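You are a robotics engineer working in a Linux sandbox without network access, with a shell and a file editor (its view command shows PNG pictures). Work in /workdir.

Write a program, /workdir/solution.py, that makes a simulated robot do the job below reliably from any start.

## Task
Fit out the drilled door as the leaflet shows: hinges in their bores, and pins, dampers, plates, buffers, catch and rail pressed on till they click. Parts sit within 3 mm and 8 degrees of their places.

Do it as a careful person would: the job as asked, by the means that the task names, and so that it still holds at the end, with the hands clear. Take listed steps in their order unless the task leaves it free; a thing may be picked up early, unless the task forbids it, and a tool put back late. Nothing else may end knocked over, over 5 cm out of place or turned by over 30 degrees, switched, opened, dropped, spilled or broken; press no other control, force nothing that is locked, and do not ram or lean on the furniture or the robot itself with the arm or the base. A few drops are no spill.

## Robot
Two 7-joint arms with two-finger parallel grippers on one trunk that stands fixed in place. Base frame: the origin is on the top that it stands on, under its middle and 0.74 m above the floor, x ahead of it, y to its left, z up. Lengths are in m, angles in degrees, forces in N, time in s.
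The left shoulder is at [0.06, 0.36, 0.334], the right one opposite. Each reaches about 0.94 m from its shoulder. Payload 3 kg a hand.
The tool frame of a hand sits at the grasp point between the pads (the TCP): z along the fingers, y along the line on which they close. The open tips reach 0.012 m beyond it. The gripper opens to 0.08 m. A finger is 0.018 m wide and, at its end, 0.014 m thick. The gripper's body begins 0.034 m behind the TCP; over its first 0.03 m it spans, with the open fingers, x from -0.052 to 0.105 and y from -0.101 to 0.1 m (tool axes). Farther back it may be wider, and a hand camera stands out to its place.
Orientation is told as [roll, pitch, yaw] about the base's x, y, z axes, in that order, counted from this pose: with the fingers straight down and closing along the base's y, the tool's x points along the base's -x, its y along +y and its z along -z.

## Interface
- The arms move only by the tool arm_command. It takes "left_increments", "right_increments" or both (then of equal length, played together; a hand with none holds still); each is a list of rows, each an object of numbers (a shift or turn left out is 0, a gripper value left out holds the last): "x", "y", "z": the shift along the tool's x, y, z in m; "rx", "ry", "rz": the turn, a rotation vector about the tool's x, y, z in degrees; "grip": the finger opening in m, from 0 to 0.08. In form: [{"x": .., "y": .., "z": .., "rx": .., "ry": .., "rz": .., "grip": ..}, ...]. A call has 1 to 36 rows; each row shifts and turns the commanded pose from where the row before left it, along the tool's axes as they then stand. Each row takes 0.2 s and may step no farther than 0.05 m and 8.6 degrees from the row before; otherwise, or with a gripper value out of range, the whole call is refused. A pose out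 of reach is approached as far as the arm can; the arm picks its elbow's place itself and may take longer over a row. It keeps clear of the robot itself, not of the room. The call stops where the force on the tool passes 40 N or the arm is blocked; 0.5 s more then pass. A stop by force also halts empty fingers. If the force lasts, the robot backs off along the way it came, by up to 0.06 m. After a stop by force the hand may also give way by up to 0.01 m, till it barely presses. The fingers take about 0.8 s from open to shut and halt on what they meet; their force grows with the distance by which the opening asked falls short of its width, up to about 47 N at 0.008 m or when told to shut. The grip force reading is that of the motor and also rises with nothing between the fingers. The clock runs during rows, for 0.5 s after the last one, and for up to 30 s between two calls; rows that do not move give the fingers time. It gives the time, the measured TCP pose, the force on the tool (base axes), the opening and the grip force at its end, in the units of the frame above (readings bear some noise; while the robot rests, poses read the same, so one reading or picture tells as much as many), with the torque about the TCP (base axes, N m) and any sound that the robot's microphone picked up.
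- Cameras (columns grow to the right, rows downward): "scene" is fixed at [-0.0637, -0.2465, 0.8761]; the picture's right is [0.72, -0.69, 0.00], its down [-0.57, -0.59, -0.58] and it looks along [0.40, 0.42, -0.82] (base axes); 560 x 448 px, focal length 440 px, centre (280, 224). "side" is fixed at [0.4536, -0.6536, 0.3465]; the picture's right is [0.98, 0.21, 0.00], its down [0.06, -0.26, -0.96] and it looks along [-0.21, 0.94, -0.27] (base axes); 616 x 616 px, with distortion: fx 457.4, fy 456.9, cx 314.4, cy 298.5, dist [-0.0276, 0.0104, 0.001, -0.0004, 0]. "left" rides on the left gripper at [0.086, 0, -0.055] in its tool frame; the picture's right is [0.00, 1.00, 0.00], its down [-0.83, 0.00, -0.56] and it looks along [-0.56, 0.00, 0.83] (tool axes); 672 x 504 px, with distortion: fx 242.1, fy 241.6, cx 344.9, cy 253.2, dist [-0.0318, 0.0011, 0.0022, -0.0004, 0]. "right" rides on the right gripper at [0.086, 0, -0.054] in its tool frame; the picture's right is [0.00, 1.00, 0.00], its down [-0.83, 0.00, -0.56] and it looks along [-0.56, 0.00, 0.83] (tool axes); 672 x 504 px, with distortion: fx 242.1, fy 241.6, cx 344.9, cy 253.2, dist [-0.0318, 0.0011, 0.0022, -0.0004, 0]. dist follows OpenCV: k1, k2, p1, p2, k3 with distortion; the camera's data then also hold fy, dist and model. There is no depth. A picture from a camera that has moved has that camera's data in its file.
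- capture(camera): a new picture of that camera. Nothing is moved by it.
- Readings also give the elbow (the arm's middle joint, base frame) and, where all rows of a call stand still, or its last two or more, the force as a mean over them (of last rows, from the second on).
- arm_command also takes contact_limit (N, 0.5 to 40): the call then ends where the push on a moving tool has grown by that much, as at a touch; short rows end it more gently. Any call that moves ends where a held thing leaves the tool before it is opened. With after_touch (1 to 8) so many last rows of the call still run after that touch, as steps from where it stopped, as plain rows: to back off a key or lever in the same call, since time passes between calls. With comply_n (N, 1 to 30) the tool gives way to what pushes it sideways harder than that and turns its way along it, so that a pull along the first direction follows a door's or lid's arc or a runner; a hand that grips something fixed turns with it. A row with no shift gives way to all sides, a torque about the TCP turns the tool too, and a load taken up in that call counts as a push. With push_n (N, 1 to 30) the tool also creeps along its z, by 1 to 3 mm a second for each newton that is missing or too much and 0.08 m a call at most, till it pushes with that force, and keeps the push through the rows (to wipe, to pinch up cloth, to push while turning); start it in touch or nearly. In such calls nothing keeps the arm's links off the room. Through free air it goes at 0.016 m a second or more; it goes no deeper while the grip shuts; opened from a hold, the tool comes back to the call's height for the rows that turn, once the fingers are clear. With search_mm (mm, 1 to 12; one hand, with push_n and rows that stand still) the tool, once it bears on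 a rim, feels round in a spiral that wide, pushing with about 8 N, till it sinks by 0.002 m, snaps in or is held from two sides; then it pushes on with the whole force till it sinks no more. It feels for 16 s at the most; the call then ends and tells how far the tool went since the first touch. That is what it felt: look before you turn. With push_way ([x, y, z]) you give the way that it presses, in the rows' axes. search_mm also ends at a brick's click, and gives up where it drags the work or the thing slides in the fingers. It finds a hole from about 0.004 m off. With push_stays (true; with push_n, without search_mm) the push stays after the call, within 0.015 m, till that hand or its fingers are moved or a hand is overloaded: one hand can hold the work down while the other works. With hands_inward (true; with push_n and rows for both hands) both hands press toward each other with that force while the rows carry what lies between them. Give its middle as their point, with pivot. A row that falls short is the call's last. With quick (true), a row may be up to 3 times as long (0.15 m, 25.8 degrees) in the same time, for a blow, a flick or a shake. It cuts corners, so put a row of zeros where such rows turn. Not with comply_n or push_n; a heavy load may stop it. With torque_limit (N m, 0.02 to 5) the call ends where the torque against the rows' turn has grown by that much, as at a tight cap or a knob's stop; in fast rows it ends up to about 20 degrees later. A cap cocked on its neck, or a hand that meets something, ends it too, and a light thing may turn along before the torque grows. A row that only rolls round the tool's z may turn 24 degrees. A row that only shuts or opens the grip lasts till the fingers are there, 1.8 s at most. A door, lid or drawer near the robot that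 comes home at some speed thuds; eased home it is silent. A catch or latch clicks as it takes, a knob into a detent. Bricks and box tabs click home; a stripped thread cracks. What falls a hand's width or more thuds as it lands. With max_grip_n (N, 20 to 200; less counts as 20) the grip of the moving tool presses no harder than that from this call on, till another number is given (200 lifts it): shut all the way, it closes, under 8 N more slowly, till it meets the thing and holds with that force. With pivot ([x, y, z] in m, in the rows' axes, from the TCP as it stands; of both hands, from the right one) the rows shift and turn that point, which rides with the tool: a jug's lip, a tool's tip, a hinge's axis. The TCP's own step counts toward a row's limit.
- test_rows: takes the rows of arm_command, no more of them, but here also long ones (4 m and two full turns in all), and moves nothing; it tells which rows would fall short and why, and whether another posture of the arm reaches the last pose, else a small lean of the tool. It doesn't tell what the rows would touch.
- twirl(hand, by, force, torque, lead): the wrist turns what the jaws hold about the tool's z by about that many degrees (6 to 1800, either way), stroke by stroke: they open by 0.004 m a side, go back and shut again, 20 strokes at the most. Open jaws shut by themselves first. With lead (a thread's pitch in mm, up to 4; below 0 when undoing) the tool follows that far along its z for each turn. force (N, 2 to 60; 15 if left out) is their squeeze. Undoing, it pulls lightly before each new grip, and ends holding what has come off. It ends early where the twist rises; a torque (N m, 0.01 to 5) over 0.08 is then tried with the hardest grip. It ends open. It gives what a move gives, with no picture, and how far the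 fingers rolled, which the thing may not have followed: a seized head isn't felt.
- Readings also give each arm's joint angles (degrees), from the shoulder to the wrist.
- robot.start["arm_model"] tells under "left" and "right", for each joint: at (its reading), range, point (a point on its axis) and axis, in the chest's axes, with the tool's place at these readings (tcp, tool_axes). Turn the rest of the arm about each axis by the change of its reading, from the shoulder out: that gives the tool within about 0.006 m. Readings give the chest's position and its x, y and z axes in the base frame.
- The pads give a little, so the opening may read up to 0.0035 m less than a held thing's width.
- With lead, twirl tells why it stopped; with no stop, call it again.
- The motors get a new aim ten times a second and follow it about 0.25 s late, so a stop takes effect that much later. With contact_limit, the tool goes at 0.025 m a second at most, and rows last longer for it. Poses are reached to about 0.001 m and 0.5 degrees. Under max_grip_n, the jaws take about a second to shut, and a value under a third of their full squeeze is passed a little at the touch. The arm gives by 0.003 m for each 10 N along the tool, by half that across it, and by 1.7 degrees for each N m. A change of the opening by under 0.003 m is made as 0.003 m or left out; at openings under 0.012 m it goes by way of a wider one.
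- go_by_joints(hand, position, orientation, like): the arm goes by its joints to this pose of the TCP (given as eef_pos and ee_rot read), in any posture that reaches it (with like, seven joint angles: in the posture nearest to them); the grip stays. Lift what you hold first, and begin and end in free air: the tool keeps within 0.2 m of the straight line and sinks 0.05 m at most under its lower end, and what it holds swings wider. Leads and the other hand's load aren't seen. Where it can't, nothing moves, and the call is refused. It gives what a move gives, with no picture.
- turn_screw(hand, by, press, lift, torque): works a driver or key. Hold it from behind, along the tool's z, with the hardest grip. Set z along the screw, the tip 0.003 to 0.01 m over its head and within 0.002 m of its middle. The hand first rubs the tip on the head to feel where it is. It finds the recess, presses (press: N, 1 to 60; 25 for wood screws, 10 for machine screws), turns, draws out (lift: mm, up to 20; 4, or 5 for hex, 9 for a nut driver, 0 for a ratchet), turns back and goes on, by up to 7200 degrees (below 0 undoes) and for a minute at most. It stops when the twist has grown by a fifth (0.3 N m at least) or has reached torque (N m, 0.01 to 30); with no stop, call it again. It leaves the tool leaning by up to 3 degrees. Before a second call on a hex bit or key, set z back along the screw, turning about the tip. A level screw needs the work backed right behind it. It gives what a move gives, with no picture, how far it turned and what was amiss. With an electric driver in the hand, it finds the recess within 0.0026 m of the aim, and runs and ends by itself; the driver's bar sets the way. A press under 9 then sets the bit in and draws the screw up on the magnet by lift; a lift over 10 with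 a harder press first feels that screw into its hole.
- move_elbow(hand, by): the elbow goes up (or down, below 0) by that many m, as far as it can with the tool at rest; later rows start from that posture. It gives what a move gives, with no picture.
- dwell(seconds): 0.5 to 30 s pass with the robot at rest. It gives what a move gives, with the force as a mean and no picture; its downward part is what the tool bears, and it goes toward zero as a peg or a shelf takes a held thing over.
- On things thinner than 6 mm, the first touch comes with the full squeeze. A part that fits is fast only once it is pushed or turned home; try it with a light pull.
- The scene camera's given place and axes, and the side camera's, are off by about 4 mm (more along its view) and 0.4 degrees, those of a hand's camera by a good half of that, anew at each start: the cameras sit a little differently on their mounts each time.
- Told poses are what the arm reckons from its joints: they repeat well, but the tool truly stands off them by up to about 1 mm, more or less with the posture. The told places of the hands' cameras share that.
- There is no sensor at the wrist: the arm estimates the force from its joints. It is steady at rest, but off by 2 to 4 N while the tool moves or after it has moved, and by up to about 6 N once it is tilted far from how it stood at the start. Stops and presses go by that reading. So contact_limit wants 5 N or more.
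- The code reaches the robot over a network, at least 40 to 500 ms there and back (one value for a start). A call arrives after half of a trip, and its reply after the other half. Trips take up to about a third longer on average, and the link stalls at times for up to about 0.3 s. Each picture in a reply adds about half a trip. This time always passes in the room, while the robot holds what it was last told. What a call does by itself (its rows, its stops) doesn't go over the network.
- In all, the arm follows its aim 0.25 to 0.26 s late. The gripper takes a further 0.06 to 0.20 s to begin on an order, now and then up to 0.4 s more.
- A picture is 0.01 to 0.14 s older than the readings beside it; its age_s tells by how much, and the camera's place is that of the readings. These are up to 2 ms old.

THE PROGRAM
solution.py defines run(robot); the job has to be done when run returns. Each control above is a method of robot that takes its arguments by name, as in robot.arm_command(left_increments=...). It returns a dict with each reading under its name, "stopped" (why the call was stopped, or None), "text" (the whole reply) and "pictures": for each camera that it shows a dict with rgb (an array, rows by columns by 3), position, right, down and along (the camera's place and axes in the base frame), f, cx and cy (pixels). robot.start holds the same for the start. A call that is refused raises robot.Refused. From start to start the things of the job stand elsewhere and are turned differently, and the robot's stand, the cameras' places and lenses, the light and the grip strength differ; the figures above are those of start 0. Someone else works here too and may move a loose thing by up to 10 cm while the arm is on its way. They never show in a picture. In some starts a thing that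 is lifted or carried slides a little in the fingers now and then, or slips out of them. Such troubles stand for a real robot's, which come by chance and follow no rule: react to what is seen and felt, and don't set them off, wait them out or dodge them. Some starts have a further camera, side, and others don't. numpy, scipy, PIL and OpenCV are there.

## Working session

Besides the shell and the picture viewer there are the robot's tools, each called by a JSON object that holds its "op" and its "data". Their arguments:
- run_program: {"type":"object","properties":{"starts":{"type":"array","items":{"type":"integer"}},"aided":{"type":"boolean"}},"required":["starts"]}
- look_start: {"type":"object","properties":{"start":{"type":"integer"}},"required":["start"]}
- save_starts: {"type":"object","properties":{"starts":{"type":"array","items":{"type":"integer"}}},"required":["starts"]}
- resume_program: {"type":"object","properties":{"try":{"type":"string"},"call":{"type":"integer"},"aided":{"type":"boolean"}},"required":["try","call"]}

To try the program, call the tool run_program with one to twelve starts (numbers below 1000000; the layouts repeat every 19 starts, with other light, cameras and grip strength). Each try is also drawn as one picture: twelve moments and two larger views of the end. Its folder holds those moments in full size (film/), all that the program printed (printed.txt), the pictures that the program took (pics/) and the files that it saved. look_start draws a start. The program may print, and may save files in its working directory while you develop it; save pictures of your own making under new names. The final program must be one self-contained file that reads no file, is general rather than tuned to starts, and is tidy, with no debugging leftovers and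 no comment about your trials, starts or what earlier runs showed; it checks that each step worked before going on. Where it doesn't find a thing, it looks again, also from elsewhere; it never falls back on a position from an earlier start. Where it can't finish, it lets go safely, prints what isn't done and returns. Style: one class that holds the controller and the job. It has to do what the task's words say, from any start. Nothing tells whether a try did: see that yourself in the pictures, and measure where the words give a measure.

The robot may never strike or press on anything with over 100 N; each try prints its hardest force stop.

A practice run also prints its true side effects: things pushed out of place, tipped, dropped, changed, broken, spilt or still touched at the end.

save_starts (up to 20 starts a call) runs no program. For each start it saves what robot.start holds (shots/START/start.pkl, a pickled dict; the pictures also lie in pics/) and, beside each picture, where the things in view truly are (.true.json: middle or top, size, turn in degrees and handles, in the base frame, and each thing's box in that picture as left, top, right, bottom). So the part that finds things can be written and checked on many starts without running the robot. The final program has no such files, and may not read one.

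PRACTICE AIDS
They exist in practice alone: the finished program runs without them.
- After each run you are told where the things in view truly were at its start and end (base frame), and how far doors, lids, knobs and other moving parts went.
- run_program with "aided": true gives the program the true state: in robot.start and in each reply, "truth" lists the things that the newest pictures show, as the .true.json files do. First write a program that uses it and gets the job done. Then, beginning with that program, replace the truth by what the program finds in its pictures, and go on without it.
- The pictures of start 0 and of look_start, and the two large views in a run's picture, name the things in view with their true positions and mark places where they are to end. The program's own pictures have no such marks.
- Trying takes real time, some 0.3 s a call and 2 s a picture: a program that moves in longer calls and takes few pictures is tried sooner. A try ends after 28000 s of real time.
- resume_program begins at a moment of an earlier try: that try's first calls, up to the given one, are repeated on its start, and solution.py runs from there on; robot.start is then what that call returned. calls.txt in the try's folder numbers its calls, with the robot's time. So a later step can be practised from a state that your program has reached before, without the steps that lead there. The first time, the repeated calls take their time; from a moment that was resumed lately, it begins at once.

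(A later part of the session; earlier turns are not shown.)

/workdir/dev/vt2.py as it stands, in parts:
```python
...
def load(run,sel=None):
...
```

```bash
cd /workdir/dev; sed -n 790,1116p src/d_ctl.py
```

```text
        form = HELD_PLATE if part.shape is PLATE else part.shape
        pinch, angles = arm.pose @ at(z=5), np.arange(-24, 25, 6)
        poses = pinch @ turn(Y, angles) @ inv(pinch) @ part.pose
        shifts = grid(9, 9, 1.5).reshape(-1, 3) @ arm.pose[:3, [0, 2, 1]].T
        scores = sweep(form, poses, shifts, views, screens, 1.5)
        scores -= 0.15 * abs(angles)[:, None] + 0.5 * norm(shifts, axis=1)
        i, j = np.unravel_index(scores.argmax(), scores.shape)
        fits = [fit(form, pose, views, screens, leeway, frame=pinch)[0]
                for pose in (part.pose, shift(shifts[j]) @ poses[i], part.pose @ form.flip)]
        ratings = np.array([rating(form, pose, views, screens) for pose in fits])
        ratings -= [0, 4, 12 + 100 * (form is HELD_PLATE)]
        self.log("load", form.name, len(views), ratings, shifts[j], angles[i], (fits[ratings.argmax()] - part.pose)[:3, 3], turn_vector(fits[ratings.argmax()] @ inv(part.pose)))
        best = fits[ratings.argmax()]
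        stray = norm(put(best, form.edges[:, :3]) - put(fits[0], form.edges[:, :3]), axis=1).max()
        seen = ratings.max() > form.evidence * 2 / 3 and (len(views) > 1 or stray < 2.5)
        if seen:
            part.pose = best
        return seen

    def place_rail(self, arm, views):
        """Finds how the rail sits between the pads, in which its round bar also rolls."""
        part, along = arm.load, put(inv(arm.load.pose), arm.pose[:3, 3])[1]
        if len(views) == 1 and abs(along) < 15:
            frame, spread = part.pose @ at(0, along, 45), (0.3, 2, 1, 2, 1, 0.5)
        elif len(views) == 1:
            return False
        else:
            frame, spread = arm.pose @ at(z=5), (3, 2, 3, 5, 5, 5)
        rated, pose = scan(RAIL, part.pose, frame, spread, views, self.scenery(part), self.random, toll=5)
        self.log("load rail", len(views), rated, (inv(frame) @ pose @ inv(part.pose) @ frame)[:3, 3], turn_vector(inv(frame) @ pose @ inv(part.pose) @ frame))
        if rated > RAIL.evidence:
            part.pose = pose
        return rated > RAIL.evidence

    def sight_load(self, arm):
        """Finds the load by the camera of the hand that holds it."""
        return self.place_load(arm, [self.single_out(arm.load, self.capture(arm))], (0.5, 0.2, 0.5, 0.5, 1.5, 0.5))

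    def sight_load_across(self, arm):
        """Finds the load by the camera of the other hand."""
        viewer = self.other(arm)
        self.spread(viewer)
        if not self.place_load(arm, self.close_views(viewer, arm.load, 2), (2, 2, 2, 1.5, 2.5, 1.5)):
            raise Setback("the %s is not seen between the fingers" % arm.load.shape.name)

    def hold_out(self, arm):
        """Holds the load out toward the other hand, where nothing hides it."""
        spins = turn(Z, self.random.uniform(-180, 180, 6))
        poses = at(330, 50 * arm.side, 170) @ turn(X, -45 * arm.side) @ spins @ DOWN
        joints, cost = best_postures(arm, poses, arm.joints)
        self.go_to(arm, poses[cost.argmin()], joints[cost.argmin()])

    def hand_over(self, giver, seat):
        """Passes the load to the other hand."""
        part, taker = giver.load, self.other(giver)
        self.sight_load(giver)
        onward = self.fitting_costs(taker, part, seat)
        plan = self.meeting(giver, part, self.held(giver)[0], onward)
        if not np.isfinite(plan.cost):
            raise Setback("the hands cannot meet")
        self.make_room(giver)
        self.go_to(giver, plan.pose @ inv(part.pose) @ giver.pose, plan.give_joints)
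        self.sight_load_across(giver)
        hand = place(part.pose @ plan.grasp["pose"], hand_solids(plan.grasp["opening"]))
        if clearance(hand, place(giver.pose, hand_solids(giver.opening))) < 0:
            raise Setback("the %s has slid in the fingers" % part.shape.name)
        self.take(taker, part, plan.grasp, plan.get_joints)
        part.next = FITTING
        self.withdraw(giver)

    def put_down(self, arm):
        """Lays the load on a free place of the door, where both hands can get at it; if it can, so that it rests."""
        part, form = arm.load, arm.load.shape
        self.make_room(arm)
        spots = put(self.door.pose, [[x, y, 0] for x in (25, -55) for y in (0, 30, -30, 110, -110)])
        others = self.scenery(part, self.door, self.board)
        free = clearance(place(shift(spots), [cylinder(form.radius, 1, 30)]), others, 40.0)
        variety = self.random.uniform(0, 5 * (part.moves + self.snags), len(spots))
        spot = spots[(free - np.arange(len(spots)) + variety).argmax()]
        rests = [poses for poses in resting_poses(form, spot, self.supports()) if poses[0, 2, 3] > spot[2] - 1]
        as_held = inv(arm.pose) @ part.pose
        overhang = max(put(as_held, form.edges[:, :3])[:, 2].max(), 12)
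        hanging = shift(spot + overhang * Z) @ turn(Z, np.arange(0, 360, 20)) @ DOWN @ as_held
        for poses in combine(np.concatenate(rests), form.symmetry), hanging:
            way = self.ways(arm, at(z=1.5) @ poses, self.held(arm), part, 40, -1.5)
            if np.isfinite(way.cost[0]):
                break
        else:
            raise Setback("no place to lay the %s" % form.name)
        goal = way.poses[0] @ inv(part.pose) @ arm.pose
        self.go_to(arm, at(z=14) @ goal, way.joints[0])
        if not self.glide(arm, at(z=-6) @ goal, step=1, contact_limit=5):
            self.lift(arm, 0.6)
        part.moves, part.tries = part.moves + 1, 0
        self.withdraw(arm)

    # ------------------------------------------------------------ fitting

    def push(self, arm, force):
        """Pushes straight down, easing off what presses sideways, till a click is heard or the tool sinks no more."""
        clicks, idle, ease = self.clicks, arm.force, 0 * Z
        for attempt in range(6):
            before = arm.pose[2, 3]
            rows = [dict(zip("xyz", (ease @ arm.pose[:3, :3] / 2000).tolist()))] * 2 + [{}] * 6
            self.command(arm, rows, push_n=force, push_way=(-arm.pose[2, :3]).tolist())
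            ease = SIDEWAYS_GIVE * (arm.force - idle) * [1, 1, 0]
            if self.clicks > clicks or before - arm.pose[2, 3] < 1 and (norm(ease) < 0.7 or attempt > 1):
                return

    def rock(self, arm):
        """Pushes down hard while swaying to all sides, to free a shaft that binds in its hole."""
        angles = np.linspace(0, 360, 25)
        sway = put(turn(Z, angles), [2.2 * X])[:, 0] * np.sin(np.radians(2 * angles))[:, None]
        rows = [dict(zip("xyz", step.tolist())) for step in np.diff(sway, axis=0) @ arm.pose[:3, :3] / 1000]
        self.command(arm, rows, push_n=30, push_way=(-arm.pose[2, :3]).tolist())

    def sight_door(self, arm):
        """Corrects the door's pose for this posture of the arm; gives the view."""
        view = self.capture(arm)
        if not self.refit(self.door, [view], (3, 3, 1, 0.02, 0.02, 1)):
            self.door_in_doubt = True
            raise Setback("the door has been moved")
        return view

    def hold_over(self, arm, seat):
        """Brings the load precisely over its seat; gives the tool's pose at which it will be home."""
        part, form = arm.load, seat.shape
        self.make_room(arm)
        way = self.ways(arm, self.target(seat) @ form.symmetry, self.held(arm), part, form.travel + HOVER, -1)
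        if not np.isfinite(way.cost[0]):
            part.next = PASSING if self.snags < 4 else MOVING
            raise Setback("the %s cannot be fitted as it is held" % form.name)
        turned = inv(self.target(seat)) @ way.poses[0]

        def above(height):
            return at(z=form.travel + height) @ self.target(seat) @ turned @ inv(part.pose) @ arm.pose

        self.go_above(arm, above(HOVER), way.joints[0])
        if (not self.sight_load(arm) or seat.misses % 3) and self.snags % 4 != 3:
            if self.snags:
                self.hold_out(arm)
            self.sight_load_across(arm)
            self.make_room(arm)
        if not np.isfinite(self.ways(arm, self.target(seat) @ turned[None], self.held(arm), part, HOVER, -2).cost[0]):
            raise Setback("the %s has slid in the fingers" % form.name)
        self.compare(part)
        self.go_near(arm, above(HOVER), way.joints[0])
        view = self.sight_door(arm)
        if form is not RAIL and not self.refit(part, [view], (0.3, 0.1, 0.3, 0.3, 1, 0.3), (2, 1.5, 1, 0.8),
                                               arm.pose @ at(z=5)):
            self.sight_load(arm)
        self.compare(part)
        self.steer(arm, above(5))
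        return above(-form.travel)

    def insert(self, arm, seat):
        """Sets the load on its seat, feels for the way in, pushes it home and lets go."""
        part, form = arm.load, seat.shape
        home, clicks = self.hold_over(arm, seat), self.clicks

        def higher(height):
            return (part.pose - self.target(seat))[2, 3] > height and self.clicks == clicks

        rim = form.travel - 3.5
        self.glide(arm, shift((self.target(seat) - part.pose)[:3, 3] - 2 * Z) @ arm.pose, step=2, contact_limit=8)
        self.log("height", (part.pose - self.target(seat))[2, 3], "of", form.travel)
        for aside in HOPS if form in (HINGE, RAIL) else ():
            if higher(rim - 1):
                self.lift(arm, 4)
                self.steer(arm, shift(aside + (form.travel + 5) * Z) @ home)
                self.glide(arm, shift(aside - 2 * Z) @ home, step=1.5, contact_limit=7)
                self.log("height hop", aside, (part.pose - self.target(seat))[2, 3])
        if form.shaft and higher(4 if form is RAIL else rim):
            self.push(arm, 14)
        if form not in (HINGE, RAIL) and higher(rim):
            self.command(arm, [{}] * 3, push_n=12, search_mm=4, push_way=(-arm.pose[2, :3]).tolist())
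            self.log("searched", (part.pose - self.target(seat))[2, 3], (part.pose - self.target(seat))[:2, 3])
        if higher(1.5 if form is HINGE else -3) and not higher(4 if form is RAIL else rim):
            self.push(arm, 12 if form is HINGE else 26)
        self.log("pushed", (part.pose - self.target(seat))[2, 3], (part.pose - self.target(seat))[:2, 3], self.clicks - clicks)
        error = (part.pose - self.target(seat))[:3, 3]
        if self.clicks == clicks and (error[2] < -3 or higher(3 if form in (HINGE, RAIL) else form.travel - 5)):
            self.lift(arm, form.travel + HOVER - error[2])
            self.door_in_doubt = True
            seat.misses += 1
            raise Setback("the %s does not go in" % form.name)
        self.withdraw(arm)
        part.seat, seat.part, part.pose = seat, part, self.target(seat)
        seat.done = form is HINGE or self.clicks > clicks
        self.sight_door(arm)
        self.compare(part)
        self.log("SEATED", form.name, seat.done)

    def press(self, seat):
        """Presses a part that sits on its seat with the fingertips till it clicks."""
        part, form = seat.part, seat.shape
        ways = [self.ways(arm, part.pose @ form.symmetry, form.presses, part, 30, pull=0.015) for arm in self.arms]
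        arm, way = min(zip(self.arms, ways), key=lambda pair: pair[1].cost.min())
        i, clicks = way.cost.argmin(), self.clicks
        if not np.isfinite(way.cost[i]):
            raise Setback("no way to press the %s" % form.name)
        relative = inv(part.pose) @ way.poses[i] @ form.presses["pose"][i]
        self.make_room(arm)
        self.grip(arm, form.presses["opening"][i])
        self.go_near(arm, at(z=max(form.travel, 20) + 5) @ part.pose @ relative, way.joints[i])
        self.sight_door(arm)
        home = part.pose @ relative
        self.steer(arm, at(z=max(form.travel, 12) + 2) @ home)
        missing = self.glide(arm, at(z=-6) @ home, step=2, contact_limit=7) and self.clicks == clicks
        for force in 18, 30:
            if not missing and self.clicks == clicks:
                self.push(arm, force)
        if not missing and self.clicks == clicks and form.shaft:
            self.rock(arm)
        if not missing and self.clicks == clicks:
            self.glide(arm, at(z=-8) @ arm.pose, step=1)
        height = (arm.pose - home)[2, 3]
        self.lift(arm, max(form.travel, 30))
        self.log("PRESSED", form.name, height, self.clicks - clicks, missing)
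        seat.done = self.clicks > clicks
        if missing:
            self.lose(part)
        elif not seat.done:
            self.review(seat, height)
        if not seat.done:
            raise Setback("the %s does not click" % form.name)

    def review(self, seat, height):
        """Looks at a part that does not click at this height: it is pressed anew, or else counts as loose again."""
        part, home = seat.part, self.target(seat)
        part.pose = at(z=max(height, 0)) @ home
        _, form, pose = self.examine(part) or (0, part.shape, part.pose)
        square = form is seat.shape and pose[2, 2] > 0.9 and norm(put(pose - home, form.middle)[:2]) < 4
        if form is PLATE and height < 3:
            pose = pose @ form.flip
        elif square and self.snags < 2 and (height < 3 or form is not RAIL):
            part.pose = home
            return
        part.shape, part.pose = form, pose
        self.unseat(part)

    # ------------------------------------------------------------ the job

    def holder(self):
        return next((arm for arm in self.arms if arm.load), None)

    def advance(self, seat):
        """Does the next thing that brings a part home to the seat."""
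        arm = self.holder()
        if self.door_in_doubt:
            self.find_door(arm or self.handiest(centre(self.door)))
        elif self.mislaid and not arm:
            self.look_round(seat)
        else:
            if seat.part:
                self.press(seat)
            elif not arm:
                self.fetch(seat)
            elif arm.load.shape is not seat.shape:
                self.put_down(arm)
            elif arm.load.next == FITTING:
                self.insert(arm, seat)
            elif arm.load.next == PASSING:
                self.hand_over(arm, seat)
            else:
                self.put_down(arm)
            self.snags = 0

    def fill_seats(self):
        """Works on the seats in their order, and changes the approach when setbacks recur."""
        while seat := next((seat for seat in self.seats if not seat.done), None):
            seat.steps += 1
            if seat.steps > 80 or self.snags > 28:
                raise Setback("the %s cannot be brought home" % seat.shape.name)
            try:
                self.advance(seat)
            except (Setback, self.robot.Refused) as reason:
                self.snags += 1
                self.log("SETBACK", reason)
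                print("Trying again:", reason)
                if self.holder() and self.snags % 4 == 0:
                    part = self.holder().load
                    part.next = {FITTING: MOVING, MOVING: PASSING, PASSING: FITTING}[part.next]
            self.checkpoint()

    def persist(self, action, *arguments):
        for tries_left in 2, 1, 0:
            try:
                return action(*arguments)
            except Setback:
                if not tries_left:
                    raise

    def let_go(self, arm):
        """Lays down what the hand still holds, or at least lowers it till it bears."""
        try:
            self.persist(self.put_down, arm)
        except Setback:
            if arm.load:
                self.glide(arm, at(z=-min(arm.pose[2, 3], 170)) @ arm.pose, step=5, contact_limit=6)
                self.withdraw(arm)

    def run(self):
        try:
            self.persist(self.find_workplace)
            for arm in self.arms:
                self.persist(self.calibrate, arm)
            self.persist(self.survey_table)
            self.checkpoint()
            self.fill_seats()
        except (Setback, self.robot.Refused) as reason:
            print("Stopped:", reason)
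        self.finish()

    def finish(self):
        for action, arm in product((self.let_go, self.park), self.arms):
            try:
                if arm.load or action == self.park:
                    self.persist(action, arm)
            except (Setback, self.robot.Refused) as reason:
                print("While clearing the hands:", reason)
        missing = [seat.shape.name for seat in self.seats if not seat.done]
        print("Not fitted: " + ", ".join(missing) if missing else "The door is fitted out.")


def run(robot):
    DoorFitter(robot).run()
```

```bash
cd /workdir/dev; cat src/c_vis.py; cat r1.py r2.py r3.py
```

```text
from b_things import *


# ---------------------------------------------------------------- seeing

def make_view(picture, correction, screens):
    axes = np.transpose([picture[key] for key in ("right", "down", "along")])
    told = shift(1000 * np.array(picture["position"])) @ turn(turn_vector(axes))
    rgb = picture["rgb"].astype(np.float32)
    smooth = cv2.GaussianBlur(np.log(rgb + 25), (0, 0), 0.9)
    du, dv = (cv2.Sobel(smooth, -1, *order, scale=1 / 8) for order in ((1, 0), (0, 1)))
    tensor = np.dstack([(du * du - dv * dv).mean(2), (2 * du * dv).mean(2)])
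    white = np.median(rgb[-50:], axis=(0, 1))
    red, green, blue = np.moveaxis(cv2.GaussianBlur(rgb, (0, 0), 0.7) * (white.mean() / white) + 8, 2, 0)
    hue, tinge = np.log(red / blue), np.log(green * green / red / blue)
    tints = np.dstack([np.minimum((80 - green) / 20, (0.3 - tinge) / 0.15) - np.maximum(abs(hue) - 0.3, 0) * 5,
                       (hue - 0.55) / 0.35, np.minimum(-hue - 0.35, np.log(blue / green)) / 0.25]).clip(0, 1)
    return Record(told=told, pose=told @ correction, rgb=rgb, tensor=tensor, tints=tints, screens=screens,
                  noise=np.sqrt(np.median(norm(tensor, axis=2))), distortion=picture.get("dist", np.zeros(5)),
                  focus=np.array([picture["f"], picture.get("fy", picture["f"])]),
                  centre=np.array([picture["cx"], picture["cy"]]))


def project(view, points):
    local = (points - view.pose[:3, 3]) @ view.pose[:3, :3]
    x, y = np.moveaxis(np.clip(local[..., :2] / np.maximum(local[..., 2:], 1e-3), -2, 2), -1, 0)
    k1, k2, p1, p2, k3 = view.distortion
    r = x * x + y * y
    gain = 1 + r * (k1 + r * (k2 + r * k3))
    return np.stack([x * gain + 2 * p1 * x * y + p2 * (r + 2 * x * x),
                     y * gain + 2 * p2 * x * y + p1 * (r + 2 * y * y)], -1) * view.focus + view.centre


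def sample(image, pixels):
    return cv2.remap(image, pixels.astype(np.float32), None, cv2.INTER_LINEAR)


def in_sight(view, points, screens):
    pixels = project(view, points)
    inside = ((pixels > 6) & (pixels < np.array(view.rgb.shape[1::-1]) - 7)).all(-1)
    eye, screens = view.pose[:3, 3], np.concatenate([view.screens, np.reshape(screens, (-1, 4, 4))])
    if inside.any():
        middle = points[inside].mean(0)
        spread, way = norm(points[inside] - middle, axis=1).max(), eye - middle
        along = np.clip((screens[:, :3, 3] - middle) @ way / (way @ way), 0, 1)[:, None]
        near = norm(screens[:, :3, 3] - middle - along * way, axis=1) < spread + norm(screens[:, 3, :3], axis=1)
        inside[inside] = ~blocked(points[inside], eye, screens[near])
    return inside


def outline(form, poses, view, screens, every=1):
    """The edge samples of a shape at several poses, and which of them the view shows."""
    eyes = put(inv(poses), view.pose[None, :3, 3])
    edges = [np.broadcast_to(form.edges, (len(poses),) + form.edges.shape)]
    for solid in form.turned:
        x, y, _ = np.moveaxis((eyes - solid[:3, 3]) @ solid[:3, :3], 2, 0)
        flank = line(*np.outer([-1, 1], solid[:3, 2] * solid[3, 2]) + solid[:3, 3], form.step)
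        for side in (1, -1):
            angle = np.arctan2(y, x) + side * np.arccos(np.minimum(1, solid[3, 0] / np.hypot(x, y)))
            offset = solid[3, 0] * np.stack([np.cos(angle), np.sin(angle)], 2) @ solid[:3, :2].T
            edges.append(flank + np.pad(offset, ((0, 0), (0, 0), (0, 4))))
    edges = np.concatenate(edges, 1)[:, ::every]
    own = edges[..., :3].reshape(-1, 3)
    shown = ~blocked(own, np.repeat(eyes[:, 0], edges.shape[1], 0), form.solids).reshape(edges.shape[:2])
    points, ways = put(poses, edges[..., :3]), edges[..., 3:6] @ poses[:, :3, :3].transpose(0, 2, 1)
    shown[shown] = in_sight(view, points[shown], screens)
    pixels = project(view, points)
    normals = unit((project(view, points + ways / 2) - pixels)[..., ::-1] * [1, -1])
    lengths = every * edges[..., 6] * norm(np.cross(ways, unit(view.pose[:3, 3] - points)), axis=2)
    return points, pixels, normals, lengths * shown


def nearest_edges(view, pixels, normals, sigma):
    """For each sample, the offset in pixels of the likeliest picture edge, and the trust in it."""
    steps = np.arange(-2.5 * sigma - 1, 2.5 * sigma + 1.01, 0.5)
    tensor = sample(view.tensor, pixels[:, None] + steps[:, None] * normals[:, None])
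    energy = norm(tensor, axis=2) + 1e-12
    u, v = normals.T[..., None]
    aligned = np.maximum((tensor[..., 0] * (u * u - v * v) + tensor[..., 1] * 2 * u * v) / energy, 0)[:, 1:-1]
    before, peak, after = np.sqrt([energy[:, :-2], energy[:, 1:-1], energy[:, 2:]])
    offset = steps[1:-1] + np.clip((before - after) / np.minimum(before - 2 * peak + after, -1e-9) / 4, -0.5, 0.5)
    trust = ((peak >= before) & (peak > after)) * aligned ** 2 * np.exp(-(offset / sigma) ** 2 / 2) / (
        1 + (3 * view.noise / peak) ** 2)
    best = np.arange(len(pixels)), trust.argmax(1)
    return offset[best], trust[best]


def fit(form, pose, views, screens, slack=(20, 20, 20, 30, 30, 30), sigmas=(3, 2, 1.5, 1.2, 1, 0.8, 0.8),
        frame=None, calibrate=False):
    """Moves a shape onto the edges in the views.

    Slack is how far it is expected to shift and turn: in the base's axes about its middle, or in
    the given frame. With calibrate, the mounting of the camera is corrected too.
    Gives the pose, and the matched and the visible edge length.
    """
    stiffness = 1 / np.square(tuple(slack) + ((4, 4, 6, 0.6, 0.6, 0.6) if calibrate else (1e-4,) * 6))
    total, axes = np.zeros(12), np.eye(3) if frame is None else frame[:3, :3]
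    for sigma in sigmas:
        pivot = put(pose, form.middle) if frame is None else frame[:3, 3]
        matrix, pull, matched, visible = np.diag(stiffness), -stiffness * total, 0, 0
        for view in views:
            edges = outline(form, pose[None], view, screens)
            points, pixels, normals, lengths = (part[edges[3] > 0] for part in edges)
            if len(points):
                offset, trust = nearest_edges(view, pixels, normals, sigma)
                slope = 10 * ((project(view, points + np.eye(3)[:, None] / 10) - pixels) * normals).sum(2).T
                rows = np.c_[slope @ axes, np.radians(np.cross(points - pivot, slope)) @ axes,
                             -slope @ view.pose[:3, :3],
                             -np.radians(np.cross(points - view.pose[:3, 3], slope)) @ view.pose[:3, :3]]
                matrix += rows.T @ (rows * trust[:, None])
                pull += rows.T @ (trust * offset)
                matched, visible = matched + trust @ lengths, visible + lengths.sum()
        change = np.linalg.solve(matrix, pull)
        total += change
        pose = shift(pivot + axes @ change[:3]) @ turn(axes @ change[3:6]) @ shift(-pivot) @ pose
        for view in views if calibrate else ():
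            view.pose = view.pose @ shift(change[6:9]) @ turn(change[9:])
    return pose, matched, visible


def colouring(form, poses, view, screens, nudges=np.zeros((1, 2))):
    """How well the tints in the view agree with the shape's spots, for each pose and each nudge in pixels."""
    score = np.zeros((len(poses), len(nudges)))
    for point, facing, tint in form.spots:
        points = put(poses, [point])[:, 0]
        faces = (poses[:, :3, :3] @ facing * unit(view.pose[:3, 3] - points)).sum(1) >= 0.25 * norm(facing)
        seen = sample(view.tints, project(view, points)[:, None] + nudges)[..., tint]
        score += (faces & in_sight(view, points, screens))[:, None] * 24 * (seen - 0.65)
    return score


def sharpness(view, point):
    """The view's pixels per mm at a point."""
    return view.focus[0] / norm(view.pose[:3, 3] - point)


def sweep(form, poses, shifts, views, screens, tolerance):
    """A coarse score for each of the poses, moved by each of the small shifts."""
    middle, scores = put(poses, [form.middle]).mean((0, 1)), 0
    for view in views:
        _, pixels, normals, lengths = outline(form, poses, view, screens, every=1 + len(form.edges) // 130)
        nudges = project(view, middle + shifts) - project(view, middle)
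        energy = norm(view.tensor, axis=2) + 1e-12
        strength = energy / (energy + (5 * view.noise) ** 2)
        angle = np.arctan2(view.tensor[..., 1], view.tensor[..., 0])
        size = 2 * int(tolerance * sharpness(view, middle) / 2 + 0.5) + 1
        maps = np.array([cv2.blur(cv2.dilate(strength * np.maximum(np.cos(angle - k * np.pi / 4), 0) ** 2,
                                             np.ones((size, size))), (size, size)) for k in range(8)], np.float32)
        way = np.round(np.arctan2(normals[..., 1], normals[..., 0]) * 8 / np.pi).astype(int) % 8
        i, j = np.nonzero(lengths)
        stride = [1, maps.shape[2]]
        index = way[i, j] * maps[0].size + np.round(pixels[i, j]).astype(int) @ stride
        score = colouring(form, poses, view, screens, nudges)
        for k, nudge in enumerate(np.round(nudges).astype(int) @ stride):
            score[:, k] += np.bincount(i, lengths[i, j] * (maps.take(index + nudge, mode="clip") - 0.45), len(poses))
        scores = scores + score / len(views)
    return scores


def rating(form, pose, views, screens):
    """How strongly the views speak for a shape at a pose, in mm of edge."""
    total = 0
    for view in views:
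        _, pixels, normals, lengths = (part[0] for part in outline(form, pose[None], view, screens))
        total += lengths @ (nearest_edges(view, pixels, normals, 1.3)[1] - 0.3)
        total += colouring(form, pose[None], view, screens).item()
    return total / len(views)


def scan(form, guess, frame, spread, views, screens, random, toll=0):
    """The best (rating, pose) of many round a guess, for a shiny thing whose reflections mimic edges.

    Spread is how far it may be shifted and turned in the frame; each such distance from the guess costs the toll.
    """
    def judged(pose):
        pose = fit(form, pose, views, screens, np.divide(spread, 3), (2, 1.5, 1.2, 1, 0.8), frame)[0]
        move = inv(frame) @ pose @ inv(guess) @ frame
        return rating(form, pose, views, screens) - toll * norm(np.r_[move[:3, 3], turn_vector(move)] / spread), pose

    readings = [judged(guess)]
    for scale in 1, 1, 0.5, 0.5, 0.25:
        moves = random.normal(0, scale, (300, 6)) * spread
        poses = random.choice([pose for _, pose in readings], 300)
        poses = frame @ shift(moves[:, :3]) @ turn(moves[:, 3:]) @ inv(frame) @ poses
        scores = sweep(form, poses, np.zeros((1, 3)), views, screens, 1 + scale)[:, 0]
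        readings += [judged(pose) for pose in poses[np.argsort(-scores)[:8]]]
        readings = sorted(readings, key=lambda reading: -reading[0])[:3]
    return readings[0]


def floor(points, solids):
    """The height of the highest of the upright solids under each point."""
    local = (points - solids[:, None, :3, 3]) @ solids[:, :3, :3]
    under = (abs(local[..., :2]) <= solids[:, 3:, :2]).all(2)
    return (under * (solids[:, 2, 3:] + solids[:, 3, 2:3])).max(0)


def resting_poses(form, spot, supports):
    """Poses in which the shape could rest about a spot: flat, leaning over a step, or stuck in a hole."""
    around = spot + put(turn(Z, np.arange(0, 360, 45)), [[0.8 * form.radius, 0, 0]])[:, 0]
    heights = floor(around, supports)
    downhill = (heights.mean() - heights) @ (around - spot)
    leans = [(np.eye(4), height) for height in np.unique(np.round(np.r_[heights, floor(spot[None], supports)]))]
    if np.ptp(heights) > 3 and not form.shaft:
        leans.append((turn(unit(np.cross(Z, downhill)), 22), heights.min()))
    groups = []
    for down, (lean, height) in product(form.rests, leans):
        upright = np.eye(4)
        upright[:3, :3] = Rotation.align_vectors([-Z], [down])[0].as_matrix()
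        is_round = len(form.turned) == 2 and abs(down[2]) == 1
        poses = lean @ turn(Z, np.arange(0, 1 if is_round else 360, 10.0)) @ upright @ shift(-form.middle)
        lowest = put(poses, form.edges[:, :3])[..., 2].min(1)
        groups.append(shift(spot * [1, 1, 0] + np.outer(height - lowest, Z)) @ poses)
        if form.shaft and down[2] == -1 and height > 20:
            groups += [at(z=-depth) @ groups[-1] for depth in (form.shaft / 2, form.shaft)]
    return groups


def recognise(forms, spot, views, supports, screens, reach=12, coarse=1, hints=()):
    """The likeliest (rating, shape, pose) readings of the thing near a spot, best first."""
    shifts = grid(reach, reach, 2 * coarse).reshape(-1, 3)
    shifts = shifts[norm(shifts, axis=1) <= reach + coarse]
    guesses = []
    for form in forms:
        groups = resting_poses(form, spot, supports)
        scores = sweep(form, np.concatenate(groups), shifts, views, screens, 1.5 * coarse)
        best = []
        for poses, score in zip(groups, np.split(scores, np.cumsum([len(poses) for poses in groups]))):
            for _ in range(min(2, len(poses))):
                i, j = np.unravel_index(score.argmax(), score.shape)
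                best.append((score[i, j], form, shift(shifts[j]) @ poses[i]))
                score[np.arange(i - 3, i + 4) % len(score)] = -np.inf
        guesses += sorted(best, key=lambda guess: -guess[0])[:6]
    guesses = [guess[1:] for guess in sorted(guesses, key=lambda guess: -guess[0])[:8 // coarse]] + list(hints)
    for form, pose in hints:
        poses = shift(np.outer([-2, 0, 2], Z)) @ pose
        scores = sweep(form, poses, shifts / 2, views, screens, 1)
        guesses += [(form, guess) for guess in shift(shifts[scores.argmax(1)] / 2) @ poses]
    readings = []
    for form, pose in guesses:
        pose = fit(form, pose, views, screens, (3 * coarse, 3 * coarse, 1.5, 4, 4, 8),
                   (5,) * (coarse - 1) + (2.5, 2, 1.5, 1.2, 1))[0]
        readings.append((rating(form, pose, views, screens), form, pose))
    return sorted(readings, key=lambda reading: -reading[0])


def without(view, things, screens):
    """A copy of the view that lacks the edges of known things."""
    known = np.zeros(view.tensor.shape, np.float32)
    for thing in things:
        _, pixels, normals, lengths = (part[0] for part in outline(thing.shape, thing.pose[None], view, screens))
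        half = 0.7 * thing.shape.step * sharpness(view, thing.pose[:3, 3]) + 1
        for pixel, (u, v) in zip(pixels[lengths > 0], normals[lengths > 0]):
            ends = np.round([pixel + half * np.array([v, -u]), pixel - half * np.array([v, -u])]).astype(int)
            cv2.line(known, *ends.tolist(), (u * u - v * v, 2 * u * v), 7)
    alike = (known * view.tensor).sum(2, keepdims=True) > 0.5 * norm(view.tensor, axis=2, keepdims=True)
    return Record(**{**vars(view), "tensor": view.tensor * ~alike})


def grid(half_x, half_y, step):
    """A table of level points about the origin."""
    x, y = (step * np.arange(-(half // step), half // step + 1) for half in (half_x, half_y))
    return np.stack(np.meshgrid(x, y, [0.0], indexing="ij"), -1)[:, :, 0]


def locate(form, guess, reach, views, screens):
    """The pose of a large shape that stands within reach of a guess, and the share of its edges that match."""
    poses = combine(shift(grid(*reach, 24)), guess, turn(Z, np.arange(-12, 13, 3)))
    shifts = grid(8, 8, 8).reshape(-1, 3)
    scores = sweep(form, poses, shifts, views, screens, 9)
    fits = [fit(form, shift(shifts[scores[i].argmax()]) @ poses[i], views, screens, (20, 20, 0.001, 0.001, 0.001, 5),
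                (5, 5, 4, 3, 2.5, 2, 1.5, 1.5)) for i in np.argsort(-scores.max(1))[:5]]
    pose, matched, visible = max(fits, key=lambda result: result[1])
    return pose, matched / (visible + 100)


def prominence(points, views, screens):
    """How much each point of a table of points 3 mm apart stands out in all views, by each tint and by edges."""
    total, weights = 0, 0.05
    for view in views:
        energy, way = norm(view.tensor, axis=2), view.pose[:3, 3] - points
        cues = sample(np.dstack([view.tints, energy / (energy + 0.045 ** 2)]), project(view, points))
        weight = (in_sight(view, points.reshape(-1, 3), screens).reshape(way.shape[:2])
                  * (view.focus[0] * way[..., 2] / (way ** 2).sum(2)) ** 2)[..., None]
        total, weights = total + weight * np.sqrt(cv2.GaussianBlur(cues, (0, 0), 1.2)), weights + weight
    cues = (total / weights) ** 2
    return np.dstack([cv2.GaussianBlur(cues[..., :3], (0, 0), 0.8), cv2.GaussianBlur(cues[..., 3], (0, 0), 3.5)])


def clearest(views, point, screens, count):
    """Those of the views that show a point and what is round it best."""
    around = point + grid(8, 8, 8).reshape(-1, 3)
    worth = np.array([in_sight(view, around, screens).mean() * sharpness(view, point)
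                      * unit(view.pose[:3, 3] - point)[2] for view in views])
    return [views[i] for i in np.argsort(-worth)[:count] if worth[i] > 0.4 * worth.max()]


def settled(form, pose, up=Z):
    """The pose, made to lie flat if it nearly does. A plate's ends look alike: its top is taken to point up."""
    if form is PLATE and pose[:3, 2] @ up < 0:
        pose = pose @ form.flip
    for down in -Z, *form.rests:
        lean = np.cross(pose[:3, :3] @ unit(down), -Z)
        if pose[2, :3] @ unit(down) < -0.995:
            pivot = put(pose, form.middle)
            return shift(pivot) @ turn(np.degrees(lean)) @ shift(-pivot) @ pose
    return pose


def discover(points, ground, views, supports, screens):
    """The (rating, shape, pose) of the small parts that the views show on the given ground."""
    readings = []
    kinds = ([PIN], [BUFFER], [CATCH], [HINGE, DAMPER, PLATE])
    scores = np.moveaxis(prominence(points, views, screens), 2, 0) * ground
    for forms, score, least in zip(kinds, scores, (0.27, 0.3, 0.15, 0.27)):
        for spot in points[(score == cv2.dilate(score, np.ones((7, 7)))) & (score > least)]:
            if best := clearest(views, spot, screens, 4):
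                readings += recognise(forms, spot, best, supports, screens, 0.3 * forms[0].radius + 4)[:1]
    parts = []
    for rated, form, pose in sorted(readings, key=lambda reading: -reading[0]):
        if rated > form.evidence and all(clearance(place(pose, form.solids), place(other_pose, other.solids))
                                             > (-0.5 if other.shaft else 3) for _, other, other_pose in parts):
            parts.append((rated, form, settled(form, pose)))
    return parts
# collect surveys with a loose rail
from vt2 import *
import re
from multiprocessing import Pool
def scanrun(R):
    run=R.split('/')[-1]
    try: L=open(R+'/log.txt').read()
    except Exception: return []
    if 'rail has slipped' not in L and 'rail is not where' not in L and 'rail has been moved' not in L: return []
    groups=[];cur=[]
    for l in L.splitlines():
        m=re.match(r'\s+view (\d+) (\S+)',l)
        if m and m.group(2).endswith('/survey'): cur.append((int(m.group(1)),m.group(2)))
        elif 'refit board' in l and cur: groups.append(cur); cur=[]
    out=[]
    for g in groups[2:]:
        D=load(run,[n for n,_ in g])
        if len(D)<len(g): continue
        T=[t for d in D for t in d['truth'] or () if t['name']=='glove rail']
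        if T and (T[0]['tilt']>10 or abs(T[0]['centre'][0]-.31)>.01) and not any(n=='rail' and norm(put(p,RAIL.middle)-np.array(T[0]['centre'])*1000)<0 for n,p in D[0]['things']):
            out.append((run,[n for n,_ in g],g[0][1].split('/')[-2],D[0]['arm'],T[0]))
    return out
if __name__=='__main__':
    with Pool(6) as p: A=sum(p.map(scanrun,sorted(glob.glob('/workdir/runs/0[2-4]*'))),[])
    pickle.dump(A,open('rails.pkl','wb'))
    last=None
    for a in A:
        k=(a[0],a[4]['centre'])
        if k!=last: print('\n',a[0],a[4]['centre'],a[4]['tilt'],a[4]['yaw'],end=': ')
        last=k; print(a[1][0],a[2][:4],a[3][0],end='; ')
from vt2 import *
import sys,time
class Rb: n=0; truth=None; log=lambda s,*a:None
def setup(a):
    run,ns,kind,armname,T=a
    D=load(run,ns); views=[view(d) for d in D]
    cks=sorted(glob.glob('/workdir/runs/%s/ck*.pkl'%run))
    c=Dev.resume(Rb(),cks[0]); c.save=False
    th=things(D[-1]); c.board,c.door,c.leaflet=th[:3]; c.door_in_overview=c.door.pose
    c.parts=[Record(shape=t.shape,pose=t.pose,seat=None) for t in th[3:] if t.shape is not RAIL]
    for t in c.board,c.door,c.leaflet: c.refit(t,views,(3,3,.001,.001,.001,1))
    arm=[x for x in c.arms if x.name==armname][0]
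    cen=np.array(T['centre'])*1000
    if kind.startswith('look'):
        aims=[]
        for v in views: 
            o,w=v.pose[:3,3],v.pose[:3,2]-.2*v.pose[:3,1]; aims.append(o+w*(25-o[2])/w[2])
        middle,reach=np.mean(aims,0)*[1,1,0],(140,140)
    else: middle,reach=put(c.board.pose,[15,275*arm.side,0]),(315,300)
    points=grid(*reach,3)+middle
    points[...,2]=floor(points.reshape(-1,3),c.supports()).reshape(points.shape[:2])+7
    ground=clearance(place(shift(points),[cylinder(1,0,1)]),[*c.fixed[1:],*solids_of(c.leaflet)],8.0)>6
    return c,views,points,ground,cen,T
def truepose(c,views,cen,T):
    scr=c.scenery(); best=[]
    for s in 1,-1:
        g=shift(cen)@turn(Z,T['yaw']+90)@turn(Y,s*T['tilt'])@shift(-RAIL.middle)
        best.append(c.scan_rail(g,clearest(views,cen,scr,4) or views,scr))
    return max(best,key=lambda b:b[0])
if __name__=='__main__':
    A=pickle.load(open('rails.pkl','rb'))
    for a in A[:20]:
        c,views,points,ground,cen,T=setup(a); scr=c.scenery()
        r,p=truepose(c,views,cen,T); W=[without(v,c.things(),scr) for v in views]
        rw=rating(RAIL,p,clearest(W,cen,scr,4) or W,scr)
        t=time.time(); n=len(c.parts); c.find_rail(views,points[8::16,8::16][ground[8::16,8::16]])
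        f=c.parts[n:] 
        print(a[0],a[1][0],a[2][:4],'true raw %.0f erased %.0f'%(r,rw),'err',(put(p,RAIL.middle)-cen).round(),'nviews',len(clearest(views,cen,scr,4)),'| found',[(round(x.rating),(centre(x)-cen).round().tolist()) for x in f],'%.0fs'%(time.time()-t),flush=True)
from r2 import *
A=[a for a in pickle.load(open('rails.pkl','rb')) if a[0]=='040_start87']
for a in A[int(sys.argv[1]):14:2]:
    c,views,points,ground,cen,T=setup(a); scr=c.scenery()
    r,p=truepose(c,views,cen,T); W=[without(v,c.things(),scr) for v in views]
    rw=rating(RAIL,p,clearest(W,cen,scr,4) or W,scr)
    spots=points[8::16,8::16][ground[8::16,8::16]]; spots=spots[np.argsort(norm((spots-cen)[:,:2],axis=1))[:2]]
    out=[]
    for s in spots:
        b=clearest(W,s,scr,2)
        if b: out.append((round(norm((s-cen)[:2])),[(round(x[0]),(put(x[2],RAIL.middle)-cen).round().astype(int).tolist()) for x in recognise([RAIL],s,b,c.supports(),scr,32,coarse=4)]))
    print(a[1][0],a[2][:4],a[3][0],'true raw %.0f erased %.0f'%(r,rw),(put(p,RAIL.middle)-cen).round(),'nv',len(clearest(views,cen,scr,4)),out,flush=True)
```

```bash
cd /workdir/dev; grep -n "RAIL" src/b_things.py; sed -n '/^RAIL/,/^$/p' src/b_things.py; sed -n '/^def shape/,/^$/p' src/b_things.py | head -60; cat vt2.py; python3 -c "
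import pickle
A=pickle.load(open('rails.pkl','rb'))
print(len(A))
last=None
for i,a in enumerate(A):
    k=(a[0],a[4]['centre'])
    if k!=last: print('\n',a[0],a[4]['centre'],a[4]['tilt'],a[4]['yaw'],end=': ')
    last=k; print(i,a[1][0],a[2][:4],a[3][0],end='; ')
"
```

```text
207:RAIL = shape(
216:RAIL.grasps["use"][(RAIL.grasps["pose"] @ CAMERA)[:, 2, 3] < 65] = PASSING
222:         + [(BUFFER, at(-90, y, -9)) for y in (155, -155)] + [(CATCH, at(-88, 0, -12)), (RAIL, at(-25, 0, -11))])
RAIL = shape(
    "rail", [cylinder(6, -81.2, 81.2, BAR)] + [
        cylinder(radius, z0, z1, at(y=y)) for y in (64, -64) for radius, z0, z1 in ((3.5, 2.4, 11), (5.5, 11, 40))],
    [ring(5.2, BAR @ at(z=z), 2.5) for z in (82, -82)] + [ring(2, at(0, y, 0.3)) for y in (64, -64)],
    unseen=[cylinder(5.2, -82, 82, BAR)] + [cylinder(2, 0.3, 2.4, at(y=y)) for y in (64, -64)],
    step=2.5, rests=(X,), shaft=11, turns=2, presses=pushes(at(z=51) @ ON_X, 0),
    pinches=[(at(z=45) @ turn(Y, 17) @ ON_X, 12, FITTING), (at(0, 64, 26) @ ON_X, 11, PASSING),
             (at(0, 64, 26), 11, PASSING), (at(0, 35, 45) @ turn(Y, 6) @ ON_Z, 12, PASSING)])
# The rail is fitted with the hand leaning aside and its camera above the bar, so that it sees a post.
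RAIL.grasps["use"][(RAIL.grasps["pose"] @ CAMERA)[:, 2, 3] < 65] = PASSING
SMALL_PARTS = (HINGE, DAMPER, PLATE, PIN, BUFFER, CATCH)

def shape(name, solids, marks=(), step=1.5, unseen=(), spots=(), rests=(), shaft=0, pinches=(), presses=None,
          turns=1, travel=0):
    """A rigid thing's model.

from dv import *
from vt import overlay,zoom,rect,grid as mont,desc,solids_of as all_solids
from lay import layout
import glob
def load(run,sel=None):
    R=glob.glob(f'/workdir/runs/{run}*')[0]; D=[]
    for f in sorted(glob.glob(R+'/v*.pkl')):
        n=int(f.split('/v')[-1][:-4])
        if isinstance(sel,(list,range,tuple)) and n not in sel: continue
        d=pickle.load(open(f,'rb')); d['n']=n
        if callable(sel) and not sel(d): continue
        D.append(d)
    return D
def view(d):
    v=make_view(d['pic'],d['corr'],d['screens']); v.n=d['n']; return v
def things(d): return [Record(shape=SH[n],pose=p) for n,p in d['things']]
def nominal(n):
    T=layout(n%19); y0=[t for t in T if t['name']=='glove rail'][0]['centre'][1]*1000+315
    lf=[t for t in T if t['name']=='door leaflet'][0]
    return y0,[Record(shape=BOARD,pose=at(310,y0,9)),Record(shape=DOOR,pose=at(290,y0,27)),Record(shape=LEAFLET,pose=at(lf['centre'][0]*1000,lf['centre'][1]*1000)@turn(Z,lf['yaw']+90)@at(-100)),Record(shape=RAIL,pose=at(310,y0-315,14)@turn(Z,90))]
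50

 027_start56 [0.256, 0.08, 0.033] 90 -87.0: 0 207 look r; 
 027_start60 [0.28, -0.106, 0.033] 90 94.0: 1 186 look l; 
 035_start107 [0.26, 0.101, 0.033] 90 -85.0: 2 166 look r; 3 173 look r; 4 177 surv l; 5 184 surv r; 
 037_start132 [0.244, 0.088, 0.033] 90 -84.0: 6 189 look r; 
 037_start93 [0.309, -0.257, 0.021] 109 -1.0: 7 209 look r; 
 040_start87 [0.206, 0.187, 0.033] 90 -86.0: 8 105 look r; 9 109 surv l; 10 116 surv r; 11 126 look l; 12 133 look l; 13 137 surv l; 14 144 surv r; 15 151 surv l; 16 158 surv r; 17 165 surv l; 18 172 surv r; 19 179 surv l; 20 186 surv r; 21 193 surv l; 22 200 surv r; 23 207 surv l; 24 214 surv r; 25 221 surv l; 26 228 surv r; 27 235 surv l; 28 242 surv r; 29 249 surv l; 30 256 surv r; 31 263 surv l; 32 270 surv r; 33 277 surv l; 34 284 surv r; 35 291 surv l; 36 298 surv r; 37 312 look r; 38 316 surv l; 39 323 surv r; 40 330 surv l; 41 337 surv r; 42 344 surv l; 43 351 surv r; 44 358 surv l; 45 365 surv r; 46 372 surv l; 47 379 surv r; 48 386 surv l; 49 393 surv r; 
```

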